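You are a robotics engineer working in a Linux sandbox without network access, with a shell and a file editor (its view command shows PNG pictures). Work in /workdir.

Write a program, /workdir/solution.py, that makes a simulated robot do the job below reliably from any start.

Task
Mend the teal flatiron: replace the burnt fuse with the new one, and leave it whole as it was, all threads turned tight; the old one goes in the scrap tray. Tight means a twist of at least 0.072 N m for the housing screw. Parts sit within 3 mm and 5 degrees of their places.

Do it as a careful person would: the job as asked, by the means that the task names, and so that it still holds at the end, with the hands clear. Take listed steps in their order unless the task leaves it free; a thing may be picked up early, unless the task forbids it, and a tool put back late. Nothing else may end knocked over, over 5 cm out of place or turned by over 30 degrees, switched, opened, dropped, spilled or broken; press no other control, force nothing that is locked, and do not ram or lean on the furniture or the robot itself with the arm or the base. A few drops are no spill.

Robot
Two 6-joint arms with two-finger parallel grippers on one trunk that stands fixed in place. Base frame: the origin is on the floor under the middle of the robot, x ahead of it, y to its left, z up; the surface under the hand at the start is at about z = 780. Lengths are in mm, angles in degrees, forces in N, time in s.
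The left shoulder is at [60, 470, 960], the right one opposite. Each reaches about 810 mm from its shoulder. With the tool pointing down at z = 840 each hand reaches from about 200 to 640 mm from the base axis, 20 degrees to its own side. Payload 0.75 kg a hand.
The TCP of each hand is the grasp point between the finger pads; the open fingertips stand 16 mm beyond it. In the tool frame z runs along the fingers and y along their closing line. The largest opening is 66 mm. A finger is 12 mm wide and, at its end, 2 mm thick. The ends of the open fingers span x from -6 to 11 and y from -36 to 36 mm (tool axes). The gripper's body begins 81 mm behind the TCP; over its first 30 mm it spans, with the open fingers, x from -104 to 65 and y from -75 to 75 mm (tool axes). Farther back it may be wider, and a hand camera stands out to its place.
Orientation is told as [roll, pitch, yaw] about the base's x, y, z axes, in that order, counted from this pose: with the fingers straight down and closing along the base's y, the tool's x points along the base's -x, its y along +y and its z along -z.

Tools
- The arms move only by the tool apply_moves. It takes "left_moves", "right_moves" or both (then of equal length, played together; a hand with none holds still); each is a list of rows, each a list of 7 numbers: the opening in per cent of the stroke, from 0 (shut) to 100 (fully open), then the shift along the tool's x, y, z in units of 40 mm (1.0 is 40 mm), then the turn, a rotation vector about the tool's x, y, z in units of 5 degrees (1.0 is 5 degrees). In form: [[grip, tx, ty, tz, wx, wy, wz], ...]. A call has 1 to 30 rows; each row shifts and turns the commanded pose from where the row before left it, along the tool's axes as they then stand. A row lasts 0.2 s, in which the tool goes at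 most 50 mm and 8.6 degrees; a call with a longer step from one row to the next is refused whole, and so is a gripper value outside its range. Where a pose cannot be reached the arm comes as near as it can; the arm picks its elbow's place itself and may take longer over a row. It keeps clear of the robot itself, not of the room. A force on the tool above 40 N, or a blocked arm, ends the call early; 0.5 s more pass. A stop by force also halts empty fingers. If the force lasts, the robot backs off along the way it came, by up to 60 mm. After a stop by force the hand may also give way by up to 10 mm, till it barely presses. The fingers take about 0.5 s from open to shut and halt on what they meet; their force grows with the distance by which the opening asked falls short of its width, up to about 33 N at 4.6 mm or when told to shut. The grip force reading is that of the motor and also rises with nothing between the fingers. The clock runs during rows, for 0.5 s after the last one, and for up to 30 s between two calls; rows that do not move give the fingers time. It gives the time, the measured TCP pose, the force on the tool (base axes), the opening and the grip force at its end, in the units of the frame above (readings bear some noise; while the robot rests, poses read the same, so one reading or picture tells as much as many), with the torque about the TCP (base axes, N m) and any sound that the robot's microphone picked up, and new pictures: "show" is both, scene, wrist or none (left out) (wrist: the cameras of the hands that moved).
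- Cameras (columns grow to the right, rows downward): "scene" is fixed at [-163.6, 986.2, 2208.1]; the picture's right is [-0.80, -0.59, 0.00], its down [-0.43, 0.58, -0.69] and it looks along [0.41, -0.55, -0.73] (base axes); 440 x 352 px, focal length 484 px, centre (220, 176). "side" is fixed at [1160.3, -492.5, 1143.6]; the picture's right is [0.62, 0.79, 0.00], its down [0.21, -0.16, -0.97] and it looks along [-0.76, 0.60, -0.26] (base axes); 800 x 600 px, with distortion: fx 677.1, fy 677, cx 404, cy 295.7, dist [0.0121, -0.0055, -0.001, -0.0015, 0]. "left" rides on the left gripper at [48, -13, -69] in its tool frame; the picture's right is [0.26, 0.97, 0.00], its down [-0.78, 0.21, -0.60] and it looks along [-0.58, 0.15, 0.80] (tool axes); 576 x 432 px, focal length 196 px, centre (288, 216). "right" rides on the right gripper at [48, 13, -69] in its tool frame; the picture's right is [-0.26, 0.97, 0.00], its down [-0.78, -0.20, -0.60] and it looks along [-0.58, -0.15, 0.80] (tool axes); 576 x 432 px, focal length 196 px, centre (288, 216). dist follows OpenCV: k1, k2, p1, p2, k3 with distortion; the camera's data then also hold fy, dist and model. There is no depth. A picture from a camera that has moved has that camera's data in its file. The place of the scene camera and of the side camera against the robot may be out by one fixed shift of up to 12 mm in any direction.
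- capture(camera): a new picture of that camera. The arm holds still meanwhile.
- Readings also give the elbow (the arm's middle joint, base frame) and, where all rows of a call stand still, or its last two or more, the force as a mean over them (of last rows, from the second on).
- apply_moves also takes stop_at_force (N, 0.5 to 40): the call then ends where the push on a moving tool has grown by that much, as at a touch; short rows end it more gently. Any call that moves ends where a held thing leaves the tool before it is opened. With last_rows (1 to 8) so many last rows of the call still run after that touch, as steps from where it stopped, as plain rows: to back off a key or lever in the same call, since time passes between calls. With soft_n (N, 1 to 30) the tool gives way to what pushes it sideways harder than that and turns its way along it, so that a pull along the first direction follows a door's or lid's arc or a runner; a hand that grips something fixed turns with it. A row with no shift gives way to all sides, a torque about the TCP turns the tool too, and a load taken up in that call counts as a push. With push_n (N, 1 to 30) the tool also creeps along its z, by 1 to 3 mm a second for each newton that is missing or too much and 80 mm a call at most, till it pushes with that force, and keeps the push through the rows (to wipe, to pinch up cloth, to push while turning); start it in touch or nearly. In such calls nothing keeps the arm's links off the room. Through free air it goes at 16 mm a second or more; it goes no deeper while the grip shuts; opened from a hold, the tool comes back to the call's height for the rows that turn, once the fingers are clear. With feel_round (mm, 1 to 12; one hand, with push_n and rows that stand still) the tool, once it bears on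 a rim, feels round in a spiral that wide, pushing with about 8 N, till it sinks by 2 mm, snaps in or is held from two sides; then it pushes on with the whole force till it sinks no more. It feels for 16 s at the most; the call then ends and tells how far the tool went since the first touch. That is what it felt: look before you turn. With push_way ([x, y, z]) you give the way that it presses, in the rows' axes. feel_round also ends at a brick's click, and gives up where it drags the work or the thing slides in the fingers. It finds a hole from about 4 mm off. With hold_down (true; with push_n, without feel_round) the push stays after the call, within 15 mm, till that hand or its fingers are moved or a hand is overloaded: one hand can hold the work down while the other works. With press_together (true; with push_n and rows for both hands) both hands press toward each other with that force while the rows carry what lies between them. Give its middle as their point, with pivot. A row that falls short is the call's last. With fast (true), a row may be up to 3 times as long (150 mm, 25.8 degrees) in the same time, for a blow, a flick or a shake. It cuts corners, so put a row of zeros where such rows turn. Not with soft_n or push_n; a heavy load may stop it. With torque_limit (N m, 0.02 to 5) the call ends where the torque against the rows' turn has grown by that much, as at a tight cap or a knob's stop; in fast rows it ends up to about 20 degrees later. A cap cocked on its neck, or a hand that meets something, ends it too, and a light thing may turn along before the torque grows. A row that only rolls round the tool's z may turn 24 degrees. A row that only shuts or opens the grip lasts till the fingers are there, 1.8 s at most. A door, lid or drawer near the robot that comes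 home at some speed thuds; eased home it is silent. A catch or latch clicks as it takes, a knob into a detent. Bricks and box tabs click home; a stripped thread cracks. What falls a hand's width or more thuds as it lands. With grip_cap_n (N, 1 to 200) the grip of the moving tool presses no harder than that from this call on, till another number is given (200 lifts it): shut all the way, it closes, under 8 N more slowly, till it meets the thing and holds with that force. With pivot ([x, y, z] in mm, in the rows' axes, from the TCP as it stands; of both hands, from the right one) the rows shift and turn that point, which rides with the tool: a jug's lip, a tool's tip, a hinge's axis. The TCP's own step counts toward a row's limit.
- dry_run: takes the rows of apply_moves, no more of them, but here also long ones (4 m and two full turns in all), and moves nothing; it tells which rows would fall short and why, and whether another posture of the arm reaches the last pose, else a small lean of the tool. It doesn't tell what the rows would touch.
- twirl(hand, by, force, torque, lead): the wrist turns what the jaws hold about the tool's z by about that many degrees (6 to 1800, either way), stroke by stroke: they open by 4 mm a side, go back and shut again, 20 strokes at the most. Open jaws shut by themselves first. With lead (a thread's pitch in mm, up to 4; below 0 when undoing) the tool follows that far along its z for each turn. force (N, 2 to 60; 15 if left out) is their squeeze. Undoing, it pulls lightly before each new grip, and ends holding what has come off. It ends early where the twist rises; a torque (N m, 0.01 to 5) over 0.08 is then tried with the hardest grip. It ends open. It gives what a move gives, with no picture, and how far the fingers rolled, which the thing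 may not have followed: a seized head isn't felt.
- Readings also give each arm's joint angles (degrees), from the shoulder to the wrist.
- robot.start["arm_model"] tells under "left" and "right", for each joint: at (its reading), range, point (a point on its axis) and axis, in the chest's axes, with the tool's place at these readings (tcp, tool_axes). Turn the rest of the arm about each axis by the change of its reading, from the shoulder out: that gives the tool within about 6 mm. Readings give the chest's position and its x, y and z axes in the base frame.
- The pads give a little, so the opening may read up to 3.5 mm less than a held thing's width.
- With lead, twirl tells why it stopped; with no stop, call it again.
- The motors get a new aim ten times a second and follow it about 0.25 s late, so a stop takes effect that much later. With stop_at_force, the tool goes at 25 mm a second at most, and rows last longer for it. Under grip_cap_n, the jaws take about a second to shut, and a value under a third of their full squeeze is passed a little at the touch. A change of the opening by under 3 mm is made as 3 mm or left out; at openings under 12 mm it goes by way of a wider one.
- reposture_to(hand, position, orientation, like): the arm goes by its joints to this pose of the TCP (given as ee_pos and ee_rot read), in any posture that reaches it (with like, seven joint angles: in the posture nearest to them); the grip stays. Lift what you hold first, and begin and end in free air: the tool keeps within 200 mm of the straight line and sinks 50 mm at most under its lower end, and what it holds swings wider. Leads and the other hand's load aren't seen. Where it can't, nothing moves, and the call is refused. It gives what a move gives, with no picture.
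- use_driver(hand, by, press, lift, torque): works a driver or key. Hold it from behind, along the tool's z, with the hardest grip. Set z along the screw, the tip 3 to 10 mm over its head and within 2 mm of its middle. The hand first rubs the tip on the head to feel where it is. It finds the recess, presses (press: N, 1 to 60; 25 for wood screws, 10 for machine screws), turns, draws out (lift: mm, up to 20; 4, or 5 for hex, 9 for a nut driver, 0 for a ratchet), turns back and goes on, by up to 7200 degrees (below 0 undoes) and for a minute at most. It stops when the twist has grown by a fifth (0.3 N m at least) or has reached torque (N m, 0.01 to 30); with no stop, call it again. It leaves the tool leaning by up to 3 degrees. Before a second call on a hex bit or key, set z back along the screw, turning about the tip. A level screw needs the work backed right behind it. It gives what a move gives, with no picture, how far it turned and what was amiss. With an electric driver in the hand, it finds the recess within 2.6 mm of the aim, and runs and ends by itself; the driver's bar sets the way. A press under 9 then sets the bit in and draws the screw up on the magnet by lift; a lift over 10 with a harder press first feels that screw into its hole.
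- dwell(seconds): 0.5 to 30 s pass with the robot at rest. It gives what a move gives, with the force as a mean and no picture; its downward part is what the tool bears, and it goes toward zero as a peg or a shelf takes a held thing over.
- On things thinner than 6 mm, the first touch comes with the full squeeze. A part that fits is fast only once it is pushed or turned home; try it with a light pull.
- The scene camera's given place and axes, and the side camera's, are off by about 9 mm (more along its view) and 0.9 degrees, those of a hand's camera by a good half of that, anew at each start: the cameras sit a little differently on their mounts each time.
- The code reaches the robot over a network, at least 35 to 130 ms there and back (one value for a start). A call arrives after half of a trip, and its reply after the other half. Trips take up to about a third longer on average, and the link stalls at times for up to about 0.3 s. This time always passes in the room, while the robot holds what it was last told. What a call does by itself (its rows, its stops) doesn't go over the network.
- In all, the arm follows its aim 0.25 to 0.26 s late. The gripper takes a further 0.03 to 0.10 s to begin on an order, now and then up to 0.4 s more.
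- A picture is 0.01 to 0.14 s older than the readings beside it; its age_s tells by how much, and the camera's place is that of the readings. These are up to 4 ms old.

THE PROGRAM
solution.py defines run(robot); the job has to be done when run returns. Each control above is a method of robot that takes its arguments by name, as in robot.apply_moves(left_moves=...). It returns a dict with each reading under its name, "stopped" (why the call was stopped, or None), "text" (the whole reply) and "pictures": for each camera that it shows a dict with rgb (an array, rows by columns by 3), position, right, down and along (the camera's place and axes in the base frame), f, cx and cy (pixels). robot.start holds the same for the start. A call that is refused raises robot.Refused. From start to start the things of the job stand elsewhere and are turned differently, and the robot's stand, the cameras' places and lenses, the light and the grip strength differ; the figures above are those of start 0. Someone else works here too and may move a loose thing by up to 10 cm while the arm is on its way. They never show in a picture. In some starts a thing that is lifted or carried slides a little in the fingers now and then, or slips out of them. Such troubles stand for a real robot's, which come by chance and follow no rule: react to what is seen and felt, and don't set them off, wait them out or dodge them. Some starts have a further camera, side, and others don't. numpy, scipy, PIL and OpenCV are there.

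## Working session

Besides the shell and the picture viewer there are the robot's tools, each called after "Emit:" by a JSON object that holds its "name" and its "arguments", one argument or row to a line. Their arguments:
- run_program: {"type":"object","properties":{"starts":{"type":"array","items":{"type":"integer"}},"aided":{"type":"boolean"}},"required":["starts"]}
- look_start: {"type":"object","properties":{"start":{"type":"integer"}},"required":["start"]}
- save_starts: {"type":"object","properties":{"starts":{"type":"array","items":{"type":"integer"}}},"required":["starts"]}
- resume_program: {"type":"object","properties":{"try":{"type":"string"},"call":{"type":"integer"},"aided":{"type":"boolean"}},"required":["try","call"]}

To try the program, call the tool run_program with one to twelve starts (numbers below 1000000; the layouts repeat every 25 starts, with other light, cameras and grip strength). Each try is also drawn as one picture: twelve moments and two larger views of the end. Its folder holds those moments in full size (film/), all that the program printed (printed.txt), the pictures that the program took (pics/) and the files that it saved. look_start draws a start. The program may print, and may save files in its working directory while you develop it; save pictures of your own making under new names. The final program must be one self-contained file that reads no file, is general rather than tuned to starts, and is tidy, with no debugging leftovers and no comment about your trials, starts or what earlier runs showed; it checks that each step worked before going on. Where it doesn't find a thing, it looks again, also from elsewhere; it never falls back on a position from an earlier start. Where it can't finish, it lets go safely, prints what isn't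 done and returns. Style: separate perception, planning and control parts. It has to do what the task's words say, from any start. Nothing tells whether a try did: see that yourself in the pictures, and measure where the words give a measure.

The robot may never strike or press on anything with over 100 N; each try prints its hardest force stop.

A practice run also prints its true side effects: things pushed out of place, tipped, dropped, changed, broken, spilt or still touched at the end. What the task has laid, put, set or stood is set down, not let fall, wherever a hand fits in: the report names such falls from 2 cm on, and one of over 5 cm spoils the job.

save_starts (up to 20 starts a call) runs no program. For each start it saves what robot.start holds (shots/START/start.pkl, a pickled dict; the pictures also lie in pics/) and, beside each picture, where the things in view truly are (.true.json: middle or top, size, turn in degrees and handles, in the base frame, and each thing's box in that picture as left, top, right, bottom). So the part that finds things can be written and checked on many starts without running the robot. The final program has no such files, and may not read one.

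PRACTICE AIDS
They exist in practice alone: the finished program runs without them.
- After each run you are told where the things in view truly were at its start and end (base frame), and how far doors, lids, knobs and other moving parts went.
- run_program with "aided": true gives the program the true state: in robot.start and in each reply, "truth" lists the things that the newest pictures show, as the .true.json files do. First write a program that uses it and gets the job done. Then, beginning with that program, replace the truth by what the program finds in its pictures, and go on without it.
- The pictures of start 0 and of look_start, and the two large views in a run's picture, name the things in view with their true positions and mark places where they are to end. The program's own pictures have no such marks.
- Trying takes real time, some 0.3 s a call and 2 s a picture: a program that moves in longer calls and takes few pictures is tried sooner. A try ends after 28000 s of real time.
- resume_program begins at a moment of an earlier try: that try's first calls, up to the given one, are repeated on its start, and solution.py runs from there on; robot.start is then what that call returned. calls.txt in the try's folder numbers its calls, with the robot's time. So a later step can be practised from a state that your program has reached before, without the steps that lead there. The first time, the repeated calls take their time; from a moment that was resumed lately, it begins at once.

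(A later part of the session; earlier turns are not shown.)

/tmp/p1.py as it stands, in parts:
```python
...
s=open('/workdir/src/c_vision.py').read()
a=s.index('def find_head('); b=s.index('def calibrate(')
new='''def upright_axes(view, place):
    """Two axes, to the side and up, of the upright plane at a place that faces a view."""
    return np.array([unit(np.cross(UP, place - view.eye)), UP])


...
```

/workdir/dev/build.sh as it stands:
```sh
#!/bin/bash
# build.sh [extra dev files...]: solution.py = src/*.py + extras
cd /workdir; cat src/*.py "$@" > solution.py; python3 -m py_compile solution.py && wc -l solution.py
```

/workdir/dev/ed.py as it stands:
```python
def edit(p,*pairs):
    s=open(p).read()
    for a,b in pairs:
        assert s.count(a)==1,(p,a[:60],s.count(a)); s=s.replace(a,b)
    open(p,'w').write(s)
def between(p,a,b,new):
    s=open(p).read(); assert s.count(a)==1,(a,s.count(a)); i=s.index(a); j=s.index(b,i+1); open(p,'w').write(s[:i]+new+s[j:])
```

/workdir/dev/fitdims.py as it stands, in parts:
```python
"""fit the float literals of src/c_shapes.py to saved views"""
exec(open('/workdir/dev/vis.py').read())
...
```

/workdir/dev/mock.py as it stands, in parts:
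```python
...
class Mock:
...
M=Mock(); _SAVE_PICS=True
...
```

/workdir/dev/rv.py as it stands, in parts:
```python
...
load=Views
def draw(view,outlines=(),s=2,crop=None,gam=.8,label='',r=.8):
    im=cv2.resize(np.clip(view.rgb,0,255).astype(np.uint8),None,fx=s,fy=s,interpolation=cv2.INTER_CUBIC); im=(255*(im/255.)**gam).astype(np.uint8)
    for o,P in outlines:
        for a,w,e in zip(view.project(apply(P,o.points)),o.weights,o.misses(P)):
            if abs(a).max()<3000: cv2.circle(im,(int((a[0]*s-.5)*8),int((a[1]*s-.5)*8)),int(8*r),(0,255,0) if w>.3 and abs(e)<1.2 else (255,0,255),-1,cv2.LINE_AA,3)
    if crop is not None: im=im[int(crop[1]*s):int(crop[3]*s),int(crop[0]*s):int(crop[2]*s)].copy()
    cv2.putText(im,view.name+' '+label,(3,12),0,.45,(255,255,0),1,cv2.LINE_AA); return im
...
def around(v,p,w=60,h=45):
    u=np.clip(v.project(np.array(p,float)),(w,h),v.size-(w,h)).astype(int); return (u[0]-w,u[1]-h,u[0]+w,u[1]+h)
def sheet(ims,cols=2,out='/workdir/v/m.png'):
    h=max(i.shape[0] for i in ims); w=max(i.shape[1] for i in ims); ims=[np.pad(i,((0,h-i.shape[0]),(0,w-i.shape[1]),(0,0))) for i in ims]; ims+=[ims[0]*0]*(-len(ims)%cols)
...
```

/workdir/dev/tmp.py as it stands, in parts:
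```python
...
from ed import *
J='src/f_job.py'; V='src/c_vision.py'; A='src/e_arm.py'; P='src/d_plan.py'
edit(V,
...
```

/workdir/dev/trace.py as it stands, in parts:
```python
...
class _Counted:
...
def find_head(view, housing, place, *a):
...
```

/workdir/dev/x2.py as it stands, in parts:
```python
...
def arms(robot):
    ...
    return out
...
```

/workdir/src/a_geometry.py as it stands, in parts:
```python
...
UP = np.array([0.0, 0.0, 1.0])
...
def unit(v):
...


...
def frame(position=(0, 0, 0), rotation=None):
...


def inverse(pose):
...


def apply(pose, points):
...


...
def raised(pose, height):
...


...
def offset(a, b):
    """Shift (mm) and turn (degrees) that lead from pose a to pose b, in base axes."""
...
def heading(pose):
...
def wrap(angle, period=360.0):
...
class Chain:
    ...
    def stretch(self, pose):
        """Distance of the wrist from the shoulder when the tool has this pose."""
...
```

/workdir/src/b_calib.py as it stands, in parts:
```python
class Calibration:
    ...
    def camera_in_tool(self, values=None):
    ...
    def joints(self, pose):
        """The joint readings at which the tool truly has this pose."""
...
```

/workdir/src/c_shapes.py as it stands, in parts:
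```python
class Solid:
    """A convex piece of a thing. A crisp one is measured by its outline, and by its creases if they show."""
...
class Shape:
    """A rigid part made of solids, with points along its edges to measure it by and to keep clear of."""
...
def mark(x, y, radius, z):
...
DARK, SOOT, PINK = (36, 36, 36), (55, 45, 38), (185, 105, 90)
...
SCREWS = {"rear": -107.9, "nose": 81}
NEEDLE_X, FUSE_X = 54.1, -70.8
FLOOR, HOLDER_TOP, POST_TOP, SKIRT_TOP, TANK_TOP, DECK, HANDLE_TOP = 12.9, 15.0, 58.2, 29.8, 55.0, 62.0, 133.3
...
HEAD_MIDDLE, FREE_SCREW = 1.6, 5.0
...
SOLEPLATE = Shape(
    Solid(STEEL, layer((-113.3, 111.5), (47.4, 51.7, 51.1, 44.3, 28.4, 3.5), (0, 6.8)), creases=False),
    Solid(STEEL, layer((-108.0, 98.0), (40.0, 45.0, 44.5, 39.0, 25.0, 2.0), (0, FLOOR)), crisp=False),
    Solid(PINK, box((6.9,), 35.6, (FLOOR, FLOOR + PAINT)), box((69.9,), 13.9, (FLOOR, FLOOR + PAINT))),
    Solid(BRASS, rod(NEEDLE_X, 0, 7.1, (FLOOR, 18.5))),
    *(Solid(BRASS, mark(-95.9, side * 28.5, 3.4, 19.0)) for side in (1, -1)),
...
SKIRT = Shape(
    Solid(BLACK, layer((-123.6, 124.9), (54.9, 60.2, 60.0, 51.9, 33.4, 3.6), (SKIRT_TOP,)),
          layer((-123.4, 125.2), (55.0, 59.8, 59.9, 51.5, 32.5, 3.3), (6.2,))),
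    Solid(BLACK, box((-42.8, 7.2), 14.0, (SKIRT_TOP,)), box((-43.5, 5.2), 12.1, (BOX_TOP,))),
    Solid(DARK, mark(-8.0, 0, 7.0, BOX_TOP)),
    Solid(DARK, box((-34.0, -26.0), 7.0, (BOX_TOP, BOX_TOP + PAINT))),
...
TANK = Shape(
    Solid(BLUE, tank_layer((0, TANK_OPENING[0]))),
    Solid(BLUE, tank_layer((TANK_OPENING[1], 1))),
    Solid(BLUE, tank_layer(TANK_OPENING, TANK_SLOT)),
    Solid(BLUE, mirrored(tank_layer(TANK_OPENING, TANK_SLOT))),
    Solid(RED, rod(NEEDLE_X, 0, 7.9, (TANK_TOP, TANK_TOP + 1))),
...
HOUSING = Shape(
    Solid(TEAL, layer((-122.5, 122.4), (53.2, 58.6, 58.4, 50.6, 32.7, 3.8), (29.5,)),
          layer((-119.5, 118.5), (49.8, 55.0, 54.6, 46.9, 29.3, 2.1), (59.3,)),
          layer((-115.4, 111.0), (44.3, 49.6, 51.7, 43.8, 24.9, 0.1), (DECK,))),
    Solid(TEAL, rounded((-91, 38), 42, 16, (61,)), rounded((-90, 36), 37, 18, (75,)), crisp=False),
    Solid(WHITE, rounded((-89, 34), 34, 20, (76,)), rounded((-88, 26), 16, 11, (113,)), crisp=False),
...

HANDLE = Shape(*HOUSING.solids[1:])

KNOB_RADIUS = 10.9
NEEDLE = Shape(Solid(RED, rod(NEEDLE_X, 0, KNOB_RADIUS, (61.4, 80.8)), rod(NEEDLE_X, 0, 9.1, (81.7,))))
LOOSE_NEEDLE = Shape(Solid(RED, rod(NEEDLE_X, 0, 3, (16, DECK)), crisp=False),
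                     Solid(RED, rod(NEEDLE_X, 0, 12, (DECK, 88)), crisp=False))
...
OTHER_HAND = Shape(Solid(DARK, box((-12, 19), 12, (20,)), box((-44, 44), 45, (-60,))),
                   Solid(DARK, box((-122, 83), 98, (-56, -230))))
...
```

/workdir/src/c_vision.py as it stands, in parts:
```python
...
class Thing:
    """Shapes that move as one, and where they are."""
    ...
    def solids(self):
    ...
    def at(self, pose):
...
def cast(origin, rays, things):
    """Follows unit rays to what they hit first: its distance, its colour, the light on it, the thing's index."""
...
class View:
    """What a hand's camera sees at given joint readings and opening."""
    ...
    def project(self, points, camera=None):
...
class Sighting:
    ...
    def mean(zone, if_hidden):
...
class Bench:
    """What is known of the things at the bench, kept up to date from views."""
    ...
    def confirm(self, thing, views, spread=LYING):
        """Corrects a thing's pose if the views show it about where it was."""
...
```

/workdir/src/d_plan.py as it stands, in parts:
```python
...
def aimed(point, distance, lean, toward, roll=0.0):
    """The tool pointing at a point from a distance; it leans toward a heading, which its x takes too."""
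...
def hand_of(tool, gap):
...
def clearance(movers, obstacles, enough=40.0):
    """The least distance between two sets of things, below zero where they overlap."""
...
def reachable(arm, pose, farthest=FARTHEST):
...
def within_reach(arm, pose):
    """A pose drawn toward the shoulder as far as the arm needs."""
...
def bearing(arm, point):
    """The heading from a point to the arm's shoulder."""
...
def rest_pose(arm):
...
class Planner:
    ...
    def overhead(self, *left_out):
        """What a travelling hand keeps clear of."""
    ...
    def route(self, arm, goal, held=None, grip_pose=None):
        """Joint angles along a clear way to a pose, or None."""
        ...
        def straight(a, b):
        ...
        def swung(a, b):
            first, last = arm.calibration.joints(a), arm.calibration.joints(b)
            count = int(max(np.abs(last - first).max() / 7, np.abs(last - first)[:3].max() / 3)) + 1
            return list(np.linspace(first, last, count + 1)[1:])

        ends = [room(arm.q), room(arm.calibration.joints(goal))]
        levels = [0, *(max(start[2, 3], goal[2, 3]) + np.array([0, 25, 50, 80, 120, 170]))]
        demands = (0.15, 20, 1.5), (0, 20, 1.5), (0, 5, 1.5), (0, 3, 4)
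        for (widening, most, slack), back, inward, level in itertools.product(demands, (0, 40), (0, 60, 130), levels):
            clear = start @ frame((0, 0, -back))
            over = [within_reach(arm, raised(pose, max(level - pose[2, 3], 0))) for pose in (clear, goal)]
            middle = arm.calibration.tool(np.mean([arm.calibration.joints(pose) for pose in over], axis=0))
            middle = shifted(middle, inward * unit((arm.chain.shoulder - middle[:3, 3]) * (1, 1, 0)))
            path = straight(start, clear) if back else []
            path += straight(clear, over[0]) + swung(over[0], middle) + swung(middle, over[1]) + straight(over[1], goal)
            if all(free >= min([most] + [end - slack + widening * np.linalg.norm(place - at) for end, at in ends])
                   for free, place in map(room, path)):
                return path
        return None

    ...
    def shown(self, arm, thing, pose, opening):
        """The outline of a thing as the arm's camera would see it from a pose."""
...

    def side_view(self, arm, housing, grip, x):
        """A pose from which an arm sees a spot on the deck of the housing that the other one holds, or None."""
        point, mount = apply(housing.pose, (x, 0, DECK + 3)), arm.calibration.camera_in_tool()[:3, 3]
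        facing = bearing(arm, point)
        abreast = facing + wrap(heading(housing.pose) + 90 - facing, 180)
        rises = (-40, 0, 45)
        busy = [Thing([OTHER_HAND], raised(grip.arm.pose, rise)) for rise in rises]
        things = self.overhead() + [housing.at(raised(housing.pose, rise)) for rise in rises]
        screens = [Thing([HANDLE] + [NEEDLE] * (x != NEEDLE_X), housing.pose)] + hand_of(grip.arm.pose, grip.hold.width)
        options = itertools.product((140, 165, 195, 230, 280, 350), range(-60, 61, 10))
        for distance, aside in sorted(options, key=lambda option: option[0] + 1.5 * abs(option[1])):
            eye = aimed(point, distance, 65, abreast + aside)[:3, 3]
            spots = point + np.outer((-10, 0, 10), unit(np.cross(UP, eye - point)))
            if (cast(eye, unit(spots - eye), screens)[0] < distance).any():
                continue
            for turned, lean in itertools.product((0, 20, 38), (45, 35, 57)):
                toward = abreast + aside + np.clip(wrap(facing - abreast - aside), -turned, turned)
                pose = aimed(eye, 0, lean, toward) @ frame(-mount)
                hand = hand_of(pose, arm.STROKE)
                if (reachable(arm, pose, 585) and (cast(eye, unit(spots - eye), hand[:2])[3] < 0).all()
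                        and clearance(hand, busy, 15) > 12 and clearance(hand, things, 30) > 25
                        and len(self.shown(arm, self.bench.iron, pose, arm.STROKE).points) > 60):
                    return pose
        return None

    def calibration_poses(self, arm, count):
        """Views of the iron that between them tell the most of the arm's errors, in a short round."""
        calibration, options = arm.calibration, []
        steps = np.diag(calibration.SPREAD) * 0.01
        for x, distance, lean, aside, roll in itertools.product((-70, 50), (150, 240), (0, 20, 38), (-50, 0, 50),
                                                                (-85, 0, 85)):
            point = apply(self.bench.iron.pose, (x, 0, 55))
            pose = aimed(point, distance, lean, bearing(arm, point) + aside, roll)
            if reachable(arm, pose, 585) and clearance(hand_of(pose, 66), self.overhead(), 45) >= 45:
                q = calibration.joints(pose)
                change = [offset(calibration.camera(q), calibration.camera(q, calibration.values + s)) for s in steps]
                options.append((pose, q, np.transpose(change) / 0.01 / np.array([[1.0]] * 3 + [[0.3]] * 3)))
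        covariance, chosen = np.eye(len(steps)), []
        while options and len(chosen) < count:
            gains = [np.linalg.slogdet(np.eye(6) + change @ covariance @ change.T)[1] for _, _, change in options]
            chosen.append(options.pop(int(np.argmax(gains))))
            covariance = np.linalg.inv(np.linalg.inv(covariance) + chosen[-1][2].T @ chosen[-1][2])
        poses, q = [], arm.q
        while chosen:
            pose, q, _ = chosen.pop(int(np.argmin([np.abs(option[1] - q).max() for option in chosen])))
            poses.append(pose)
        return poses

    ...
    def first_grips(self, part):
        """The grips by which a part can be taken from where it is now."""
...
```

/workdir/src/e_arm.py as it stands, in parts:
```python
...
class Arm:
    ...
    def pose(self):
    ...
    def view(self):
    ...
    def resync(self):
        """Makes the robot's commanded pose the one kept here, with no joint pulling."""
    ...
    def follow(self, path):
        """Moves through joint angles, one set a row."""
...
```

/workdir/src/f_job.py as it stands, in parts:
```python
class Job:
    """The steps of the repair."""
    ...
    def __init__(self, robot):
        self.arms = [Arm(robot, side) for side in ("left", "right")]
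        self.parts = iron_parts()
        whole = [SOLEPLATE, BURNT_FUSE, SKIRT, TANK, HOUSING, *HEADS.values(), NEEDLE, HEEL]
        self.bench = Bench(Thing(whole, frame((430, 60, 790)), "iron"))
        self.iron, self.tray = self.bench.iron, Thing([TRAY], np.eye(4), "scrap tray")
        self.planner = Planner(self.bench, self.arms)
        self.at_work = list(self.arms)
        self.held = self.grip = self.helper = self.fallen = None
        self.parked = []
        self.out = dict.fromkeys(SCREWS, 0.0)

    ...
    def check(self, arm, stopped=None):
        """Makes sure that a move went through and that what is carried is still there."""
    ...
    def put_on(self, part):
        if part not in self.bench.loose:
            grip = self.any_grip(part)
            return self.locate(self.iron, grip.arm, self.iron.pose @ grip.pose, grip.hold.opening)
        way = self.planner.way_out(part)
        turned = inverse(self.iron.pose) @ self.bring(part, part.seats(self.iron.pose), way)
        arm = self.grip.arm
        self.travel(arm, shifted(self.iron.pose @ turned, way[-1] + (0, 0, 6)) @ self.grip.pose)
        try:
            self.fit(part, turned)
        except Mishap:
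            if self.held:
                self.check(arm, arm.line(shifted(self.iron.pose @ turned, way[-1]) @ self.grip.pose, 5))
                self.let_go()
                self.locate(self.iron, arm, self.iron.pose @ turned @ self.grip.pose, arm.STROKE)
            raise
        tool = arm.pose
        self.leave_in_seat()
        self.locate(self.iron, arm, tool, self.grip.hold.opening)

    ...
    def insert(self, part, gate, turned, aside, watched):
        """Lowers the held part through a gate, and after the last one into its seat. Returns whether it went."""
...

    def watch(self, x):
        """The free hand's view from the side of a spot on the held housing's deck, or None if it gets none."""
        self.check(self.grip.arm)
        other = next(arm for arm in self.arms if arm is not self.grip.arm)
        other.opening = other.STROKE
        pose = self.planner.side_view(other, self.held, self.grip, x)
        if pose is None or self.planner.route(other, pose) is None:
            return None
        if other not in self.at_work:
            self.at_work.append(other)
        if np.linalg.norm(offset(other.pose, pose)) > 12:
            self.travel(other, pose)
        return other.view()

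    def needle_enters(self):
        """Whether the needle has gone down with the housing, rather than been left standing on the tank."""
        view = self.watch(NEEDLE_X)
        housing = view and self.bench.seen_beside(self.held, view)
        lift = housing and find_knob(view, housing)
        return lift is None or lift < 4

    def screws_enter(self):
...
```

```bash
cd /workdir && cat > dev/t_sv.py <<'E'
import sys,os
os.environ['OMP_NUM_THREADS']='1'; os.environ['OPENBLAS_NUM_THREADS']='1'
starts=[int(a) for a in sys.argv[1:]]; src=open('/workdir/dev/mock.py').read().split('M=Mock()')[0]
for n in starts:
    sys.argv=['',str(n)]; exec(src); M=Mock(); J=_J[0]=Job(_Counted(M)); B=J.bench; Pn=self=J.planner
    J.iron.pose=B.board.pose=M.iron.copy(); J.tray.pose=M.tray.pose; heel,housing,tank,skirt,old,new,needle=J.parts.values()
    B.loose=[J.tray]
    J.iron.shapes=[SOLEPLATE,SKIRT,TANK,HOUSING,LOOSE_NEEDLE]; housing.shapes=[HOUSING,LOOSE_NEEDLE]
    grip=Pn.first_grips(housing)[0]; J.iron.shapes=J.iron.shapes[:3]; B.loose.append(housing)
    arm=next(x for x in J.arms if x is not grip.arm)
    for h,x in ((7,SCREWS['rear']),(7,SCREWS['nose'])):
        housing.pose=raised(J.iron.pose,h); grip.arm.q=grip.arm.calibration.joints(housing.pose@grip.pose)
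        point, mount = apply(housing.pose, (x, 0, DECK + 3)), arm.calibration.camera_in_tool()[:3, 3]
        facing = bearing(arm, point); abreast = facing + wrap(heading(housing.pose) + 90 - facing, 180)
        rises = (-40, 0, 45)
        busy = [Thing([OTHER_HAND], raised(grip.arm.pose, rise)) for rise in rises]
        things = self.overhead() + [housing.at(raised(housing.pose, rise)) for rise in rises]
        print(n,x,'facing',facing,abreast,'grip hd',heading(grip.pose),grip.lean)
        for distance in (140,165,195):
          for el in (65,55):
            for lean in (35,45,57,70):
                eye=aimed(point,distance,el,abreast)[:3,3]; pose=aimed(eye,0,lean,abreast)@frame(-mount); hand=hand_of(pose,66)
                spots = point + np.outer((-10, 0, 10), unit(np.cross(UP, eye - point)))
                v=View(arm.picture,arm.calibration,arm.calibration.joints(pose),66)
                print(distance,el,lean,'reach',reachable(arm,pose,585),'%.0f'%arm.calibration.stretch(pose),v.q[4].round(),'fing',(cast(eye, unit(spots - eye), hand[:2])[3] < 0).all(),'busy %.0f'%clearance(hand,busy,40),'things',['%.0f'%clearance(hand,[t],60) for t in things],'n',len(self.shown(arm,B.iron,pose,66).points),v.project(point).round())
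E
python3 dev/t_sv.py 4 | cut -c1-200
```

```text
4 -107.9 facing -131.12735315282202 -180.0 grip hd -7.016709298534876e-15 8
140 65 35 reach True 434 50.0 fing True busy -81 things ['22', '60', '9', '60', '60', '60', '21', '9', '-14'] n 123 [313. 190.]
140 65 45 reach True 424 52.0 fing True busy -73 things ['36', '60', '10', '60', '60', '60', '19', '10', '-15'] n 76 [306. 155.]
140 65 57 reach True 412 57.0 fing True busy -48 things ['52', '60', '12', '60', '60', '60', '28', '12', '-1'] n 57 [296. 108.]
140 65 70 reach True 401 65.0 fing True busy -26 things ['60', '60', '19', '60', '60', '60', '35', '19', '9'] n 0 [282.  43.]
140 55 35 reach True 445 52.0 fing True busy -82 things ['40', '60', '6', '60', '60', '60', '18', '6', '-8'] n 84 [306. 155.]
140 55 45 reach True 433 53.0 fing True busy -79 things ['51', '60', '6', '60', '60', '60', '25', '6', '-2'] n 65 [298. 116.]
140 55 57 reach True 420 57.0 fing True busy -60 things ['60', '60', '9', '60', '60', '60', '32', '9', '0'] n 29 [286.  59.]
140 55 70 reach True 408 64.0 fing True busy -44 things ['60', '60', '19', '60', '60', '60', '55', '19', '6'] n 0 [267. -28.]
165 65 35 reach True 428 52.0 fing True busy -69 things ['40', '60', '26', '60', '60', '60', '41', '26', '5'] n 199 [313. 190.]
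165 65 45 reach True 418 54.0 fing True busy -51 things ['47', '60', '29', '60', '60', '60', '42', '29', '4'] n 99 [306. 155.]
165 65 57 reach True 407 59.0 fing True busy -25 things ['60', '60', '31', '60', '60', '60', '52', '31', '13'] n 55 [296. 108.]
165 65 70 reach True 397 67.0 fing True busy -21 things ['60', '60', '44', '60', '60', '60', '57', '44', '25'] n 2 [282.  43.]
165 55 35 reach True 440 55.0 fing True busy -75 things ['55', '60', '24', '60', '60', '60', '41', '24', '6'] n 105 [306. 155.]
165 55 45 reach True 429 56.0 fing True busy -65 things ['60', '60', '22', '60', '60', '60', '47', '22', '12'] n 67 [298. 116.]
165 55 57 reach True 417 59.0 fing True busy -39 things ['60', '60', '32', '60', '60', '60', '54', '32', '16'] n 38 [286.  59.]
165 55 70 reach True 406 66.0 fing True busy -41 things ['60', '60', '39', '60', '60', '60', '60', '39', '23'] n 0 [267. -28.]
195 65 35 reach True 422 55.0 fing True busy -41 things ['53', '60', '51', '60', '60', '60', '60', '51', '28'] n 247 [313. 190.]
195 65 45 reach True 413 57.0 fing True busy -24 things ['60', '60', '54', '60', '60', '60', '60', '54', '31'] n 153 [306. 155.]
195 65 57 reach True 403 63.0 fing True busy -8 things ['60', '60', '60', '60', '60', '60', '60', '60', '40'] n 61 [296. 108.]
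195 65 70 reach True 394 71.0 fing True busy -16 things ['60', '60', '60', '60', '60', '60', '60', '60', '45'] n 5 [282.  43.]
195 55 35 reach True 437 58.0 fing True busy -58 things ['60', '60', '49', '60', '60', '60', '60', '49', '32'] n 193 [306. 155.]
195 55 45 reach True 427 59.0 fing True busy -40 things ['60', '60', '51', '60', '60', '60', '60', '51', '35'] n 72 [298. 116.]
195 55 57 reach True 415 63.0 fing True busy -30 things ['60', '60', '60', '60', '60', '60', '60', '60', '39'] n 41 [286.  59.]
195 55 70 reach True 404 70.0 fing True busy -34 things ['60', '60', '60', '60', '60', '60', '60', '60', '52'] n 0 [267. -28.]
4 81 facing -120.57261569389802 -180.0 grip hd -7.016709298534876e-15 8
140 65 35 reach False 607 88.0 fing True busy -83 things ['25', '60', '9', '60', '60', '60', '21', '9', '-8'] n 206 [315. 190.]
140 65 45 reach False 600 79.0 fing True busy -73 things ['34', '60', '11', '60', '60', '60', '25', '11', '-9'] n 168 [306. 155.]
140 65 57 reach False 591 76.0 fing True busy -48 things ['52', '60', '17', '60', '60', '60', '31', '17', '1'] n 5 [296. 108.]
140 65 70 reach True 584 76.0 fing True busy -33 things ['60', '60', '23', '60', '60', '60', '37', '23', '9'] n 0 [282.  43.]
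140 55 35 reach False 615 89.0 fing True busy -86 things ['39', '60', '10', '60', '60', '60', '25', '10', '-8'] n 198 [319. 156.]
140 55 45 reach False 606 86.0 fing True busy -81 things ['51', '60', '12', '60', '60', '60', '30', '12', '-1'] n 49 [298. 116.]
140 55 57 reach False 597 78.0 fing True busy -60 things ['60', '60', '18', '60', '60', '60', '34', '18', '4'] n 0 [286.  59.]
140 55 70 reach False 589 76.0 fing True busy -50 things ['60', '60', '25', '60', '60', '60', '55', '25', '10'] n 0 [267. -28.]
165 65 35 reach False 603 85.0 fing True busy -69 things ['40', '60', '27', '60', '60', '60', '41', '27', '11'] n 204 [313. 190.]
165 65 45 reach False 596 80.0 fing True busy -51 things ['49', '60', '29', '60', '60', '60', '45', '29', '10'] n 217 [306. 155.]
165 65 57 reach False 588 78.0 fing True busy -25 things ['60', '60', '34', '60', '60', '60', '53', '34', '18'] n 83 [296. 108.]
165 65 70 reach True 581 78.0 fing True busy -31 things ['60', '60', '45', '60', '60', '60', '57', '45', '25'] n 0 [282.  43.]
165 55 35 reach False 612 91.0 fing True busy -78 things ['57', '60', '25', '60', '60', '60', '43', '25', '9'] n 211 [313. 156.]
165 55 45 reach False 604 85.0 fing True busy -65 things ['60', '60', '26', '60', '60', '60', '48', '26', '13'] n 139 [298. 116.]
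165 55 57 reach False 595 79.0 fing True busy -42 things ['60', '60', '35', '60', '60', '60', '54', '35', '19'] n 0 [286.  59.]
165 55 70 reach False 587 78.0 fing True busy -50 things ['60', '60', '40', '60', '60', '60', '60', '40', '26'] n 0 [267. -28.]
195 65 35 reach False 599 85.0 fing True busy -41 things ['55', '60', '51', '60', '60', '60', '60', '51', '33'] n 191 [313. 190.]
195 65 45 reach False 592 81.0 fing True busy -24 things ['60', '60', '54', '60', '60', '60', '60', '54', '35'] n 208 [306. 155.]
195 65 57 reach False 585 80.0 fing True busy -15 things ['60', '60', '60', '60', '60', '60', '60', '60', '44'] n 154 [296. 108.]
195 65 70 reach True 579 81.0 fing True busy -17 things ['60', '60', '60', '60', '60', '60', '60', '60', '47'] n 0 [282.  43.]
195 55 35 reach False 609 94.0 fing True busy -58 things ['60', '60', '49', '60', '60', '60', '60', '49', '32'] n 201 [309. 155.]
195 55 45 reach False 602 86.0 fing True busy -40 things ['60', '60', '51', '60', '60', '60', '60', '51', '35'] n 208 [298. 116.]
195 55 57 reach False 594 82.0 fing True busy -36 things ['60', '60', '60', '60', '60', '60', '60', '60', '40'] n 0 [286.  59.]
195 55 70 reach False 586 81.0 fing True busy -34 things ['60', '60', '60', '60', '60', '60', '60', '60', '52'] n 0 [267. -28.]
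```

```bash
cd /workdir && python3 - <<'E'
import sys; sys.path.insert(0,'dev')
from ed import *
edit('src/d_plan.py',
("""        rises = (-40, 0, 45)
        busy = [Thing([OTHER_HAND], raised(grip.arm.pose, rise)) for rise in rises]
        things = self.overhead() + [housing.at(raised(housing.pose, rise)) for rise in rises]
""","""        way = [raised(self.bench.iron.pose, rise) for rise in (0, 30, 60)]
        busy = [Thing([OTHER_HAND], pose @ grip.pose) for pose in way]
        things = self.overhead() + [housing.at(pose) for pose in way]
"""),
("(140, 165, 195, 230, 280, 350)","(160, 175, 190, 210, 240, 280, 350)"),
("(45, 35, 57)","(50, 57, 40)"),
("clearance(hand, busy, 15) > 12 and clearance(hand, things, 30) > 25","clearance(hand, busy, 15) > 4 and clearance(hand, things, 30) > 16"))
E
cat > dev/t_sv2.py <<'E'
import sys,os
os.environ['OMP_NUM_THREADS']='1'; os.environ['OPENBLAS_NUM_THREADS']='1'
starts=[int(a) for a in sys.argv[1:]]; src=open('/workdir/dev/mock.py').read().split('M=Mock()')[0]
for n in starts:
  for second in (0,1):
    sys.argv=['',str(n)]; exec(src); M=Mock(); J=_J[0]=Job(_Counted(M)); B=J.bench; Pn=self=J.planner
    J.iron.pose=B.board.pose=M.iron.copy(); J.tray.pose=M.tray.pose; heel,housing,tank,skirt,old,new,needle=J.parts.values()
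    B.loose=[J.tray]; part=housing
    J.iron.shapes=[SOLEPLATE,SKIRT,TANK,HOUSING,LOOSE_NEEDLE]; housing.shapes=[HOUSING,LOOSE_NEEDLE]
    G=[g for g in Pn.first_grips(housing) if g.arm is J.arms[second]]; J.iron.shapes=J.iron.shapes[:3]; B.loose.append(housing)
    if not G: continue
    g=G[0]; a=g.arm; o=next(x for x in J.arms if x is not a); o.q=o.calibration.joints(rest_pose(o)); o.doubt=0; w=[]
    for h,x in ((32,NEEDLE_X),(7,SCREWS['rear']),(7,SCREWS['nose']),(5,SCREWS['rear'])):
        part.pose=raised(J.iron.pose,h); a.q=a.calibration.joints(part.pose@g.pose); t1=time.time()
        p=Pn.side_view(o,part,g,x); pt=apply(part.pose,(x,0,DECK))
        if p is None: w.append('NONE'); continue
        eye=(p@o.calibration.camera_in_tool())[:3,3]; d=apply(inverse(part.pose),eye)-(x,0,DECK)
        w.append('d%.0f a%.0f l%.0f n%d%s %.1fs'%(np.linalg.norm(d),np.degrees(np.arctan2(d[1],d[0])),np.degrees(np.arccos(-p[2,2])),len(Pn.shown(o,B.iron,p,66).points),'' if Pn.route(o,p) is not None else 'NOROUTE',time.time()-t1)); o.q=o.calibration.joints(p)
    print(n,a.side[0],g.lean,', '.join(w),flush=True)
E
(python3 dev/t_sv2.py 0 1 2 3 4 5 8 > /tmp/a & python3 dev/t_sv2.py 10 12 16 17 22 23 > /tmp/b; wait); cat /tmp/a /tmp/b
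```

```text
0 l 20 d241 a90 l50 n286 1.9s, d211 a90 l57 n63 1.2s, d241 a90 l57 n120 2.2s, d211 a90 l57 n69 1.3s
0 r 26 d211 a90 l57 n66NOROUTE 25.1s, d241 a90 l50 n209 0.9s, d176 a70 l57 n143NOROUTE 9.1s, d241 a90 l50 n207 3.5s
1 l 20 d241 a90 l50 n293 2.2s, d211 a90 l57 n65 0.7s, d241 a90 l50 n184 0.9s, d211 a90 l57 n65 0.8s
1 r 0 d211 a80 l57 n167 6.7s, d241 a90 l57 n127 2.8s, d176 a70 l57 n140NOROUTE 9.7s, d241 a90 l57 n137 3.1s
2 l 14 d241 a90 l50 n279 2.4s, d211 a90 l57 n64 0.8s, d211 a80 l57 n191 3.9s, d211 a90 l57 n66 1.5s
2 r 0 d211 a80 l57 n162 6.1s, d241 a90 l57 n120 2.6s, d161 a60 l57 n127NOROUTE 9.0s, d241 a90 l57 n131 3.0s
3 l 8 d241 a100 l50 n307 7.0s, d211 a90 l57 n65 0.7s, d241 a100 l57 n104 0.7s, d211 a90 l57 n68 0.7s
3 r 45 d191 a80 l57 n83 3.9s, d241 a90 l50 n210 3.0s, d161 a70 l50 n82 1.2s, d241 a90 l50 n212 3.8s
4 l 8 d241 a90 l50 n291 1.4s, d211 a90 l57 n64 1.0s, d211 a90 l57 n190 2.7s, d211 a90 l57 n67 1.6s
4 r 14 d211 a80 l57 n66NOROUTE 20.4s, d241 a90 l50 n211 0.6s, d211 a90 l57 n122 0.7s, d211 a90 l57 n178 6.3s
5 l 0 d281 a100 l57 n175 0.8s, d211 a90 l57 n64 0.6s, d281 a100 l57 n88 0.5s, d211 a90 l57 n67 1.1s
5 r 32 d211 a90 l57 n64NOROUTE 20.3s, d241 a90 l50 n212 0.7s, d211 a90 l57 n136 0.6s, d241 a90 l50 n208 0.9s
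8 l 8 d281 a100 l57 n110 0.9s, d211 a90 l57 n63 1.1s, d281 a110 l50 n150 0.5s, d211 a90 l57 n68 0.6s
10 l 0 d241 a90 l50 n288 2.0s, d211 a90 l57 n67 1.5s, d211 a90 l57 n189 1.9s, d211 a90 l57 n66 2.0s
10 r 8 d241 a90 l50 n155 14.1s, d211 a90 l57 n175 4.1s, d211 a80 l57 n62 1.9s, d211 a90 l57 n177 4.3s
12 l 0 d281 a100 l57 n169 1.1s, d211 a90 l57 n66 0.8s, d281 a110 l50 n197 0.6s, d211 a90 l57 n68 0.6s
12 r 45 d191 a80 l57 n89 8.6s, d241 a90 l50 n202 1.8s, d161 a70 l50 n82 1.4s, d241 a90 l50 n210 4.9s
16 l 0 d241 a100 l50 n307 6.5s, d211 a90 l57 n65 0.7s, d241 a100 l57 n213 0.7s, d211 a90 l57 n67 0.6s
16 r 32 d211 a90 l57 n65NOROUTE 22.1s, d241 a90 l50 n204 1.3s, d176 a70 l57 n139 6.0s, d241 a90 l50 n211 5.7s
17 l 0 d281 a100 l57 n113 1.1s, d211 a90 l57 n62 1.4s, d281 a110 l57 n194 0.6s, d211 a90 l57 n68 0.7s
22 l 0 d351 a110 l57 n232 1.2s, d211 a90 l57 n67 1.0s, d351 a110 l57 n101 0.5s, d211 a90 l57 n66 0.8s
23 l 0 d241 a90 l57 n143 11.8s, d211 a90 l57 n63 0.7s, d241 a100 l57 n208 0.7s, d211 a90 l57 n68 1.0s
23 r 20 d211 a90 l57 n65NOROUTE 22.3s, d241 a90 l50 n202 0.9s, d211 a90 l57 n134 0.9s, d241 a90 l50 n205 1.2s
```

```bash
cd /workdir && python3 - <<'E'
import sys; sys.path.insert(0,'dev')
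from ed import *
between('src/d_plan.py',"    def side_view(self","    def calibration_poses",'''    def side_view(self, arm, housing, grip, x):
        """A pose from which an arm sees a spot on the deck of the housing that the other one holds, or None."""
        point, mount = apply(housing.pose, (x, 0, DECK + 3)), arm.calibration.camera_in_tool()
        facing = bearing(arm, point)
        abreast = facing + wrap(heading(housing.pose) + 90 - facing, 180)
        way = [raised(self.bench.iron.pose, rise) for rise in (0, 30, 60)]
        busy = [Thing([OTHER_HAND], pose @ grip.pose) for pose in way]
        things = self.overhead() + [housing.at(pose) for pose in way]
        screens = [Thing([HANDLE] + [NEEDLE] * (x != NEEDLE_X), housing.pose)] + hand_of(grip.arm.pose, grip.hold.width)
        options = itertools.product((150, 170, 190, 210, 240, 280, 350), range(-60, 61, 15))
        for distance, aside in sorted(options, key=lambda option: option[0] + 0.6 * abs(option[1])):
            eye = aimed(point, distance, 67, abreast + aside)[:3, 3]
            rays = unit(point + np.outer((-10, 0, 10), unit(np.cross(UP, eye - point))) - eye)
            if (cast(eye, rays, screens)[0] < distance).any():
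                continue
            for roll, lean, turned in itertools.product((90, -90, 0), (62, 74, 50), (0, 20, -20, 40, -40, 60, -60)):
                pose = aimed(eye, 0, lean, abreast + aside + turned, roll) @ frame(-mount[:3, 3])
                hand, sight = hand_of(pose, arm.STROKE), rays[1] @ (pose @ mount)[:3, :3]
                if (sight[2] > 0.78 and reachable(arm, pose, 588) and (cast(eye, rays, hand[:2])[3] < 0).all()
                        and clearance(hand, busy, 8) > 4 and clearance(hand, things, 20) > 16
                        and len(self.shown(arm, self.bench.iron, pose, arm.STROKE).points) > 100):
                    return pose
        return None

''')
edit('src/d_plan.py',
("""        for (widening, most, slack), back, inward, level in itertools.product(demands, (0, 40), (0, 60, 130), levels):
            clear = start @ frame((0, 0, -back))
            over = [within_reach(arm, raised(pose, max(level - pose[2, 3], 0))) for pose in (clear, goal)]
""","""        backs = (0, 0), (40, 0), (0, 90), (90, 90)
        for (widening, most, slack), back, inward, level in itertools.product(demands, backs, (0, 60, 130), levels):
            clear = [pose @ frame((0, 0, -length)) for pose, length in zip((start, goal), back)]
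            over = [within_reach(arm, raised(pose, max(level - pose[2, 3], 0))) for pose in clear]
"""),
("""            path = straight(start, clear) if back else []
            path += straight(clear, over[0]) + swung(over[0], middle) + swung(middle, over[1]) + straight(over[1], goal)
""","""            path = (straight(start, clear[0]) if back[0] else []) + straight(clear[0], over[0])
            path += swung(over[0], middle) + swung(middle, over[1])
            path += straight(over[1], clear[1]) + (straight(clear[1], goal) if back[1] else [])
"""))
edit('dev/t_sv2.py',("w.append('d%.0f a%.0f l%.0f n%d%s %.1fs'%(","w.append('q5 %.0f d%.0f a%.0f l%.0f n%d%s %.1fs'%(o.calibration.joints(p)[5],"))
E
(python3 dev/t_sv2.py 0 1 2 3 4 5 8 > /tmp/a & python3 dev/t_sv2.py 10 12 16 17 22 23 > /tmp/b; wait); cat /tmp/a /tmp/b
```

```text
0 l 20 q5 -162 d191 a90 l62 n240 6.9s, q5 -136 d151 a90 l62 n111 0.2s, q5 -164 d191 a90 l62 n176 0.6s, q5 -135 d151 a90 l62 n107 0.3s
0 r 26 q5 139 d151 a90 l62 n137 6.2s, q5 157 d191 a90 l62 n195 0.6s, q5 122 d151 a90 l62 n102 0.5s, q5 156 d191 a90 l62 n188 0.8s
1 l 20 q5 -152 d211 a90 l62 n250 6.2s, q5 -127 d151 a90 l62 n109 0.2s, q5 -152 d191 a90 l62 n182 0.7s, q5 -127 d151 a90 l62 n111 0.3s
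1 r 0 q5 142 d151 a90 l62 n139 5.5s, q5 162 d191 a90 l62 n202 0.6s, q5 129 d151 a90 l62 n103 1.0s, q5 162 d191 a90 l62 n184 1.2s
2 l 14 q5 -149 d191 a90 l62 n238 7.7s, q5 -125 d151 a90 l62 n108 0.2s, q5 -149 d171 a90 l62 n180 0.5s, q5 -125 d151 a90 l62 n110 0.2s
2 r 0 q5 140 d151 a90 l62 n138 7.3s, q5 160 d191 a90 l62 n192 0.6s, q5 115 d151 a75 l62 n103 2.7s, q5 159 d191 a90 l62 n185 3.3s
3 l 8 q5 -165 d211 a90 l74 n226 4.7s, q5 -142 d151 a90 l62 n110 0.3s, q5 -166 d191 a105 l62 n186 0.4s, q5 -142 d151 a90 l62 n108 0.1s
3 r 45 q5 133 d151 a90 l62 n137 0.1s, q5 149 d191 a90 l62 n197 0.5s, q5 114 d151 a90 l62 n102 0.3s, q5 149 d191 a90 l62 n189 0.8s
4 l 8 q5 -158 d191 a90 l62 n247 5.1s, q5 -133 d151 a90 l62 n109 0.3s, q5 -160 d171 a90 l62 n178 0.6s, q5 -133 d151 a90 l62 n111 0.3s
4 r 14 q5 137 d151 a90 l62 n136 6.2s, q5 161 d171 a105 l62 n238 0.8s, q5 122 d151 a90 l62 n102 5.4s, q5 161 d171 a105 l62 n214 2.4s
5 l 0 q5 -166 d211 a105 l62 n253 18.4s, q5 -144 d151 a90 l62 n111 0.3s, q5 -161 d191 a105 l74 n149 0.6s, q5 -143 d151 a90 l62 n110 0.4s
5 r 32 q5 125 d151 a90 l62 n140 1.7s, q5 138 d191 a90 l62 n195 0.5s, q5 62 d151 a60 l62 n131 5.3s, q5 138 d191 a90 l62 n183 9.5s
8 l 8 q5 160 d241 a90 l62 n190 6.0s, q5 -154 d151 a90 l62 n108 3.0s, q5 -166 d241 a105 l74 n143 0.6s, q5 -153 d151 a90 l62 n107 0.2s
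10 l 0 q5 -156 d191 a90 l62 n243 26.2s, q5 -131 d151 a90 l62 n109 0.3s, q5 -158 d171 a90 l62 n176 0.6s, q5 -131 d151 a90 l62 n107 0.4s
10 r 8 q5 118 d151 a60 l62 n133 0.4s, q5 158 d171 a105 l62 n251 3.4s, q5 122 d151 a90 l62 n101 1.4s, q5 158 d171 a105 l62 n213 3.4s
12 l 0 q5 168 d211 a90 l50 n251 6.9s, q5 -146 d151 a90 l62 n108 3.0s, q5 -163 d191 a105 l74 n151 0.7s, q5 -146 d151 a90 l62 n108 0.4s
12 r 45 q5 127 d151 a90 l62 n141 1.0s, q5 133 d191 a75 l62 n175 0.7s, q5 63 d151 a75 l62 n145 1.8s, q5 140 d191 a90 l62 n187 3.4s
16 l 0 q5 -168 d191 a90 l62 n242 4.5s, q5 -139 d151 a90 l62 n110 0.2s, q5 -160 d191 a90 l74 n129 0.5s, q5 -139 d151 a90 l62 n108 0.3s
16 r 32 q5 132 d151 a90 l62 n138 4.3s, q5 147 d191 a90 l62 n201 0.5s, q5 115 d151 a90 l62 n104 0.3s, q5 146 d191 a90 l62 n189 0.9s
17 l 0 q5 -160 d241 a105 l74 n219 6.2s, q5 -150 d151 a90 l62 n113 0.7s, q5 -166 d191 a105 l74 n149 0.5s, q5 -149 d151 a90 l62 n108 0.3s
22 l 0 q5 165 d241 a105 l62 n214 6.2s, q5 -162 d151 a90 l62 n109 3.2s, q5 167 d281 a105 l62 n143 0.8s, q5 -162 d151 a90 l62 n108 5.6s
23 l 0 q5 -165 d191 a90 l62 n242 27.0s, q5 -137 d151 a90 l62 n108 0.4s, q5 -159 d191 a90 l74 n133 0.6s, q5 -137 d151 a90 l62 n108 0.3s
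23 r 20 q5 129 d151 a90 l62 n141 5.9s, q5 144 d191 a90 l62 n202 1.0s, q5 -60 d151 a60 l62 n114 0.8s, q5 144 d191 a90 l62 n187 1.0s
```

```bash
cd /workdir && python3 - <<'E'
import sys; sys.path.insert(0,'dev')
from ed import *
between('src/f_job.py',"    def watch(self, x):","    def needle_enters",'''    def watch(self, x):
        """The free hand's view from the side of a spot on the held housing's deck, or None if it gets none."""
        self.check(self.grip.arm)
        other = next(arm for arm in self.arms if arm is not self.grip.arm)
        other.opening = other.STROKE
        if x not in self.side_views:
            self.side_views[x] = self.planner.side_view(other, self.held, self.grip, x)
        pose = self.side_views[x]
        if pose is None:
            return None
        if np.linalg.norm(offset(other.pose, pose)) > 12:
            path = self.planner.route(other, pose)
            if path is None:
                self.side_views[x] = None
                return None
            self.at_work = list(self.arms)
            self.check(other, other.follow(path))
            other.resync()
        return other.view()

''')
edit('src/f_job.py',("""        self.parked = []
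""","""        self.parked, self.side_views = [], {}
"""),("""        arm = self.grip.arm
        for first in range(0, 16, 4):
""","""        arm, self.side_views = self.grip.arm, {}
        for first in range(0, 16, 4):
"""))
E
bash dev/build.sh dev/trace.py; cat dev/lib.py | head -20; cat > dev/t_hd3.py <<'E'
exec(open('/workdir/dev/rv.py').read())
rows=pickle.load(open('/workdir/data/heads.pkl','rb')); print(len(rows),rows[:3])
VV={}; out=[]
for run,k,end,h in rows:
    if run not in VV: VV[run]=load(run)
    V=VV[run]; v=V[k]; B=v.bench
    B.confirm(B.iron,[v],Bench.CLOSE)
    S=[t for t in v.truth if 'screw' in t['name'] and 'driver' not in t['name'] and 'centre' in t]
    at=apply(B.iron.pose,(SCREWS[end],0,DECK)); S=[t for t in S if np.linalg.norm(np.array(t['centre'][:2])-at[:2])<30]
    z,tilt=(S[0]['centre'][2],S[0].get('tilt')) if S else (None,None)
    rise=np.clip((z or 855)-850,0,5)
    p=apply(B.iron.pose,(SCREWS[end],0,DECK+HEAD_MIDDLE+rise)); s=find_head(v,Thing([HOUSING],B.iron.pose),p,np.eye(3)[:2])
    out.append((run,k,end,h,z,tilt,s))
pickle.dump(out,open('/workdir/data/heads2.pkl','wb'))
E
time python3 dev/t_hd3.py
```

```text
2591 solution.py
import sys,pickle,glob,json,os,time
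for _f in sorted(glob.glob('/workdir/src/*.py')): exec(compile(open(_f).read(),_f,'exec'))
np.set_printoptions(precision=1,suppress=True,linewidth=180)
249 [('062_start125', 77, 'nose', '[-3.7 -8.2]'), ('062_start125', 78, 'nose', '[-0.1 -1.3]'), ('062_start125', 80, 'rear', '[-0.1  0.5]')]
real	0m38.061s
user	1m5.363s
sys	0m2.533s
```

```bash
cd /workdir && python3 - <<'E'
import pickle,numpy as np
O=pickle.load(open('data/heads2.pkl','rb'))
from collections import Counter
print(Counter((o[2],'None' if o[6] is None else 'up' if np.linalg.norm(o[6])<2.5 else 'lean', 'T?' if o[5] is None else 'Tup' if o[5]<15 else 'T15-30' if o[5]<30 else 'T30-70' if o[5]<70 else 'Tlying') for o in O))
for o in O:
    r=None if o[6] is None else np.linalg.norm(o[6]); t=o[5]
    if t is not None and (r is None and t<70 or r is not None and (r<2.5 and t>=20 or r>=2.5 and t<15)): print(o[0],o[1],o[2],o[3],o[4],o[5],None if r is None else o[6].round(1))
up=np.array([o[6] for o in O if o[6] is not None and o[5] is not None and o[5]<5]); print(len(up),up.mean(0),up.std(0),np.abs(up).max(0))
E
```

```text
Counter({('nose', 'lean', 'T30-70'): 94, ('rear', 'lean', 'T30-70'): 49, ('nose', 'lean', 'T15-30'): 33, ('rear', 'lean', 'T15-30'): 14, ('nose', 'up', 'Tup'): 11, ('rear', 'up', 'Tup'): 11, ('nose', 'up', 'Tlying'): 10, ('nose', 'lean', 'Tlying'): 8, ('rear', 'None', 'T?'): 7, ('rear', 'up', 'T30-70'): 4, ('nose', 'lean', 'Tup'): 3, ('rear', 'up', 'Tlying'): 3, ('rear', 'lean', 'Tlying'): 2})
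062_start125 100 nose [-0.7 -0.1] 857.0 79 [-0.7 -0.1]
062_start125 112 nose [ 0.2 -1.9] 857.0 83 [ 0.2 -1.9]
062_start125 124 nose [ 0.5 -1.9] 857.0 83 [ 0.5 -1.9]
062_start126 163 rear [1.1 0.8] 857.0 43 [1.1 0.8]
062_start126 173 rear [0.8 0.8] 857.0 39 [0.8 1.1]
062_start127 143 nose [-0.7 -0.4] 857.0 83 [-0.7 -0.4]
062_start127 157 nose [-0.7 -0.7] 857.0 82 [-0.7 -0.7]
062_start128 84 nose [  4.7 -10. ] 857.0 4 [  4.7 -10. ]
062_start130 86 nose [-0.4 -0.7] 857.0 82 [-0.4 -1. ]
062_start130 97 nose [1.1 0.8] 857.0 79 [1.1 0.8]
062_start130 107 nose [1.1 0.5] 857.0 79 [1.1 0.5]
062_start130 117 nose [0.8 0.8] 857.0 79 [0.8 0.8]
062_start130 148 nose [ 0.2 -1.3] 857.0 82 [ 0.2 -1.3]
062_start133 116 rear [ 0.5 -0.7] 857.0 67 [ 0.5 -0.7]
062_start133 132 rear [ 0.8 -1.3] 857.0 66 [ 0.8 -1.3]
062_start142 105 rear [0.5 0.8] 857.0 80 [0.5 0.8]
062_start142 115 rear [-0.4 -1. ] 857.0 80 [-0.4 -1. ]
062_start142 125 rear [-0.7 -1. ] 857.0 82 [-0.7 -1. ]
062_start166 111 nose [  1.4 -10. ] 865.0 11 [  1.4 -10. ]
062_start166 112 nose None 865.0 13 [ -2.8 -10. ]
22 [ 0.14545455 -0.95909091] [1.06503405 2.07313094] [ 4.7 10. ]
```

```bash
cd /workdir && cat > dev/t_hd4.py <<'E'
exec(open('/workdir/dev/rv.py').read())
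O=pickle.load(open('data/heads2.pkl','rb')); want=[('126',163),('126',173),('133',116),('128',84),('166',111),('166',112),('125',100),('130',97),('142',105),('127',143)]
ims=[]
for o in O:
    if (o[0][-3:],o[1]) in want:
        v=load(o[0])[o[1]]; B=v.bench; B.confirm(B.iron,[v],Bench.CLOSE); p=apply(B.iron.pose,(SCREWS[o[2]],0,DECK+6.6)); c=around(v,p,45,40)
        im=draw(v,s=3,crop=c,label='%s t%s'%(o[2],o[5])); cv2.drawMarker(im,tuple(((v.project(p)-c[:2])*3).astype(int)),(255,0,255),0,6)
        if o[6] is not None: cv2.drawMarker(im,tuple(((v.project(p+np.r_[o[6],0])-c[:2])*3).astype(int)),(255,255,0),1,6)
        ims.append(im)
sheet(ims,5)
E
python3 dev/t_hd4.py
```

```text
(no output)
```

View /workdir/v/m.png

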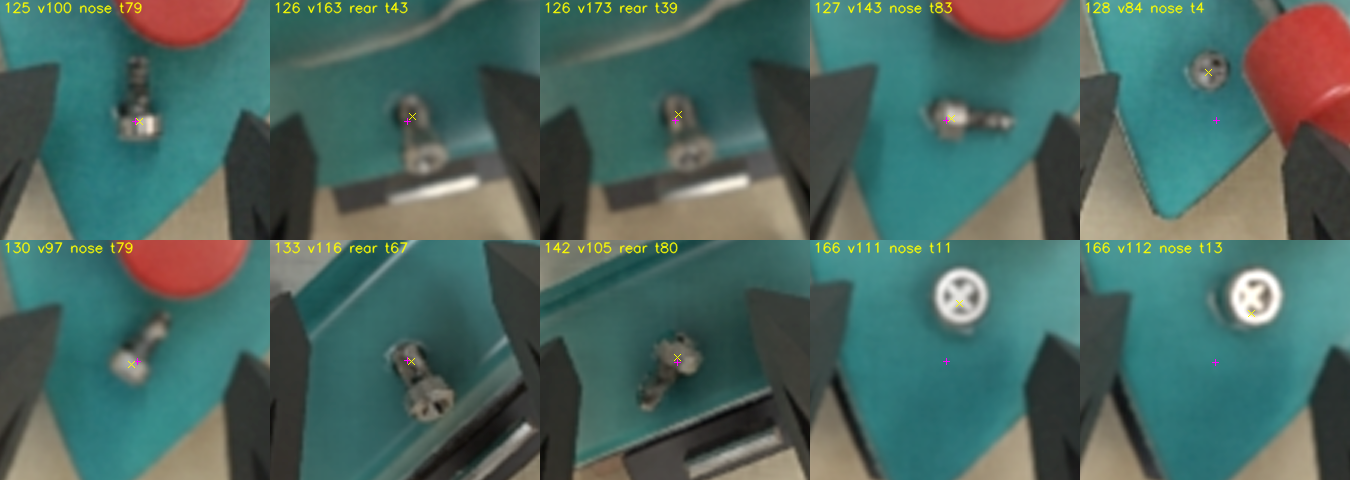

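```bash
cd /workdir && python3 - <<'E'
import sys; sys.path.insert(0,'dev')
from ed import *
edit('src/c_shapes.py',("""HANDLE = Shape(*HOUSING.solids[1:])
""","""HANDLE = Shape(*HOUSING.solids[1:])
SCREW_HOLES = Shape(*(Solid(DARK, mark(x, 0, 3.0, DECK)) for x in SCREWS.values()))
"""))
edit('dev/t_hd3.py',("s=find_head(v,Thing([HOUSING],B.iron.pose),p,np.eye(3)[:2])\n","s=find_head(v,Thing([HOUSING],B.iron.pose),p,np.eye(3)[:2]); s2=find_head(v,Thing([HOUSING,SCREW_HOLES],B.iron.pose),p,np.eye(3)[:2])\n"),("tilt,s))","tilt,s,s2))"))
E
python3 dev/t_hd3.py; python3 - <<'E'
import pickle,numpy as np
O=pickle.load(open('/workdir/data/heads2.pkl','rb'))
from collections import Counter
print(Counter((o[2],'None' if o[7] is None else 'up' if np.linalg.norm(o[7])<2.5 else 'lean', 'T?' if o[5] is None else 'Tup' if o[5]<15 else 'T15-30' if o[5]<30 else 'T30-70' if o[5]<70 else 'Tlying') for o in O))
for o in O:
    if o[5] is not None and o[5]<70 and (o[7] is None or o[6] is None or np.linalg.norm(o[7]-o[6])>1.2): print(o[0],o[1],o[2],o[4],o[5],*[None if s is None else s.round(1) for s in o[6:]])
up=np.array([np.r_[o[6],o[7]] for o in O if o[6] is not None and o[7] is not None and o[5] is not None and o[5]<5 and o[4]<856]); print(len(up),up.mean(0),up.std(0),np.abs(up).max(0))
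E
```

```text
249 [('062_start125', 77, 'nose', '[-3.7 -8.2]'), ('062_start125', 78, 'nose', '[-0.1 -1.3]'), ('062_start125', 80, 'rear', '[-0.1  0.5]')]
Counter({('nose', 'lean', 'T30-70'): 94, ('rear', 'lean', 'T30-70'): 53, ('nose', 'lean', 'T15-30'): 33, ('rear', 'lean', 'T15-30'): 14, ('nose', 'up', 'Tup'): 11, ('nose', 'lean', 'Tlying'): 11, ('rear', 'up', 'Tup'): 11, ('nose', 'up', 'Tlying'): 7, ('rear', 'None', 'T?'): 7, ('nose', 'lean', 'Tup'): 3, ('rear', 'up', 'Tlying'): 3, ('rear', 'lean', 'Tlying'): 2})
062_start125 80 rear 857.0 66 [-1.3 -7.6] [-1.  -6.1]
062_start125 102 rear 856.0 66 [-0.4 -7.9] [-0.1 -6.1]
062_start125 114 rear 856.0 66 [-0.4 -8.2] [-0.4 -5.8]
062_start125 126 rear 856.0 66 [-0.4 -8.5] [-0.1 -5.8]
062_start126 163 rear 857.0 43 [1.1 0.8] [ 1.7 -5.5]
062_start126 173 rear 857.0 39 [0.8 1.1] [ 1.7 -5.2]
062_start133 116 rear 857.0 67 [ 0.5 -0.7] [-1.3 -7.9]
062_start133 132 rear 857.0 66 [ 0.8 -1.3] [ 0.8 -8.5]
15 [-0.14 -0.38 -0.16 -0.36] [0.26532998 0.53065997 0.36660606 0.69166466] [0.5 1.3 0.8 1.3]
```

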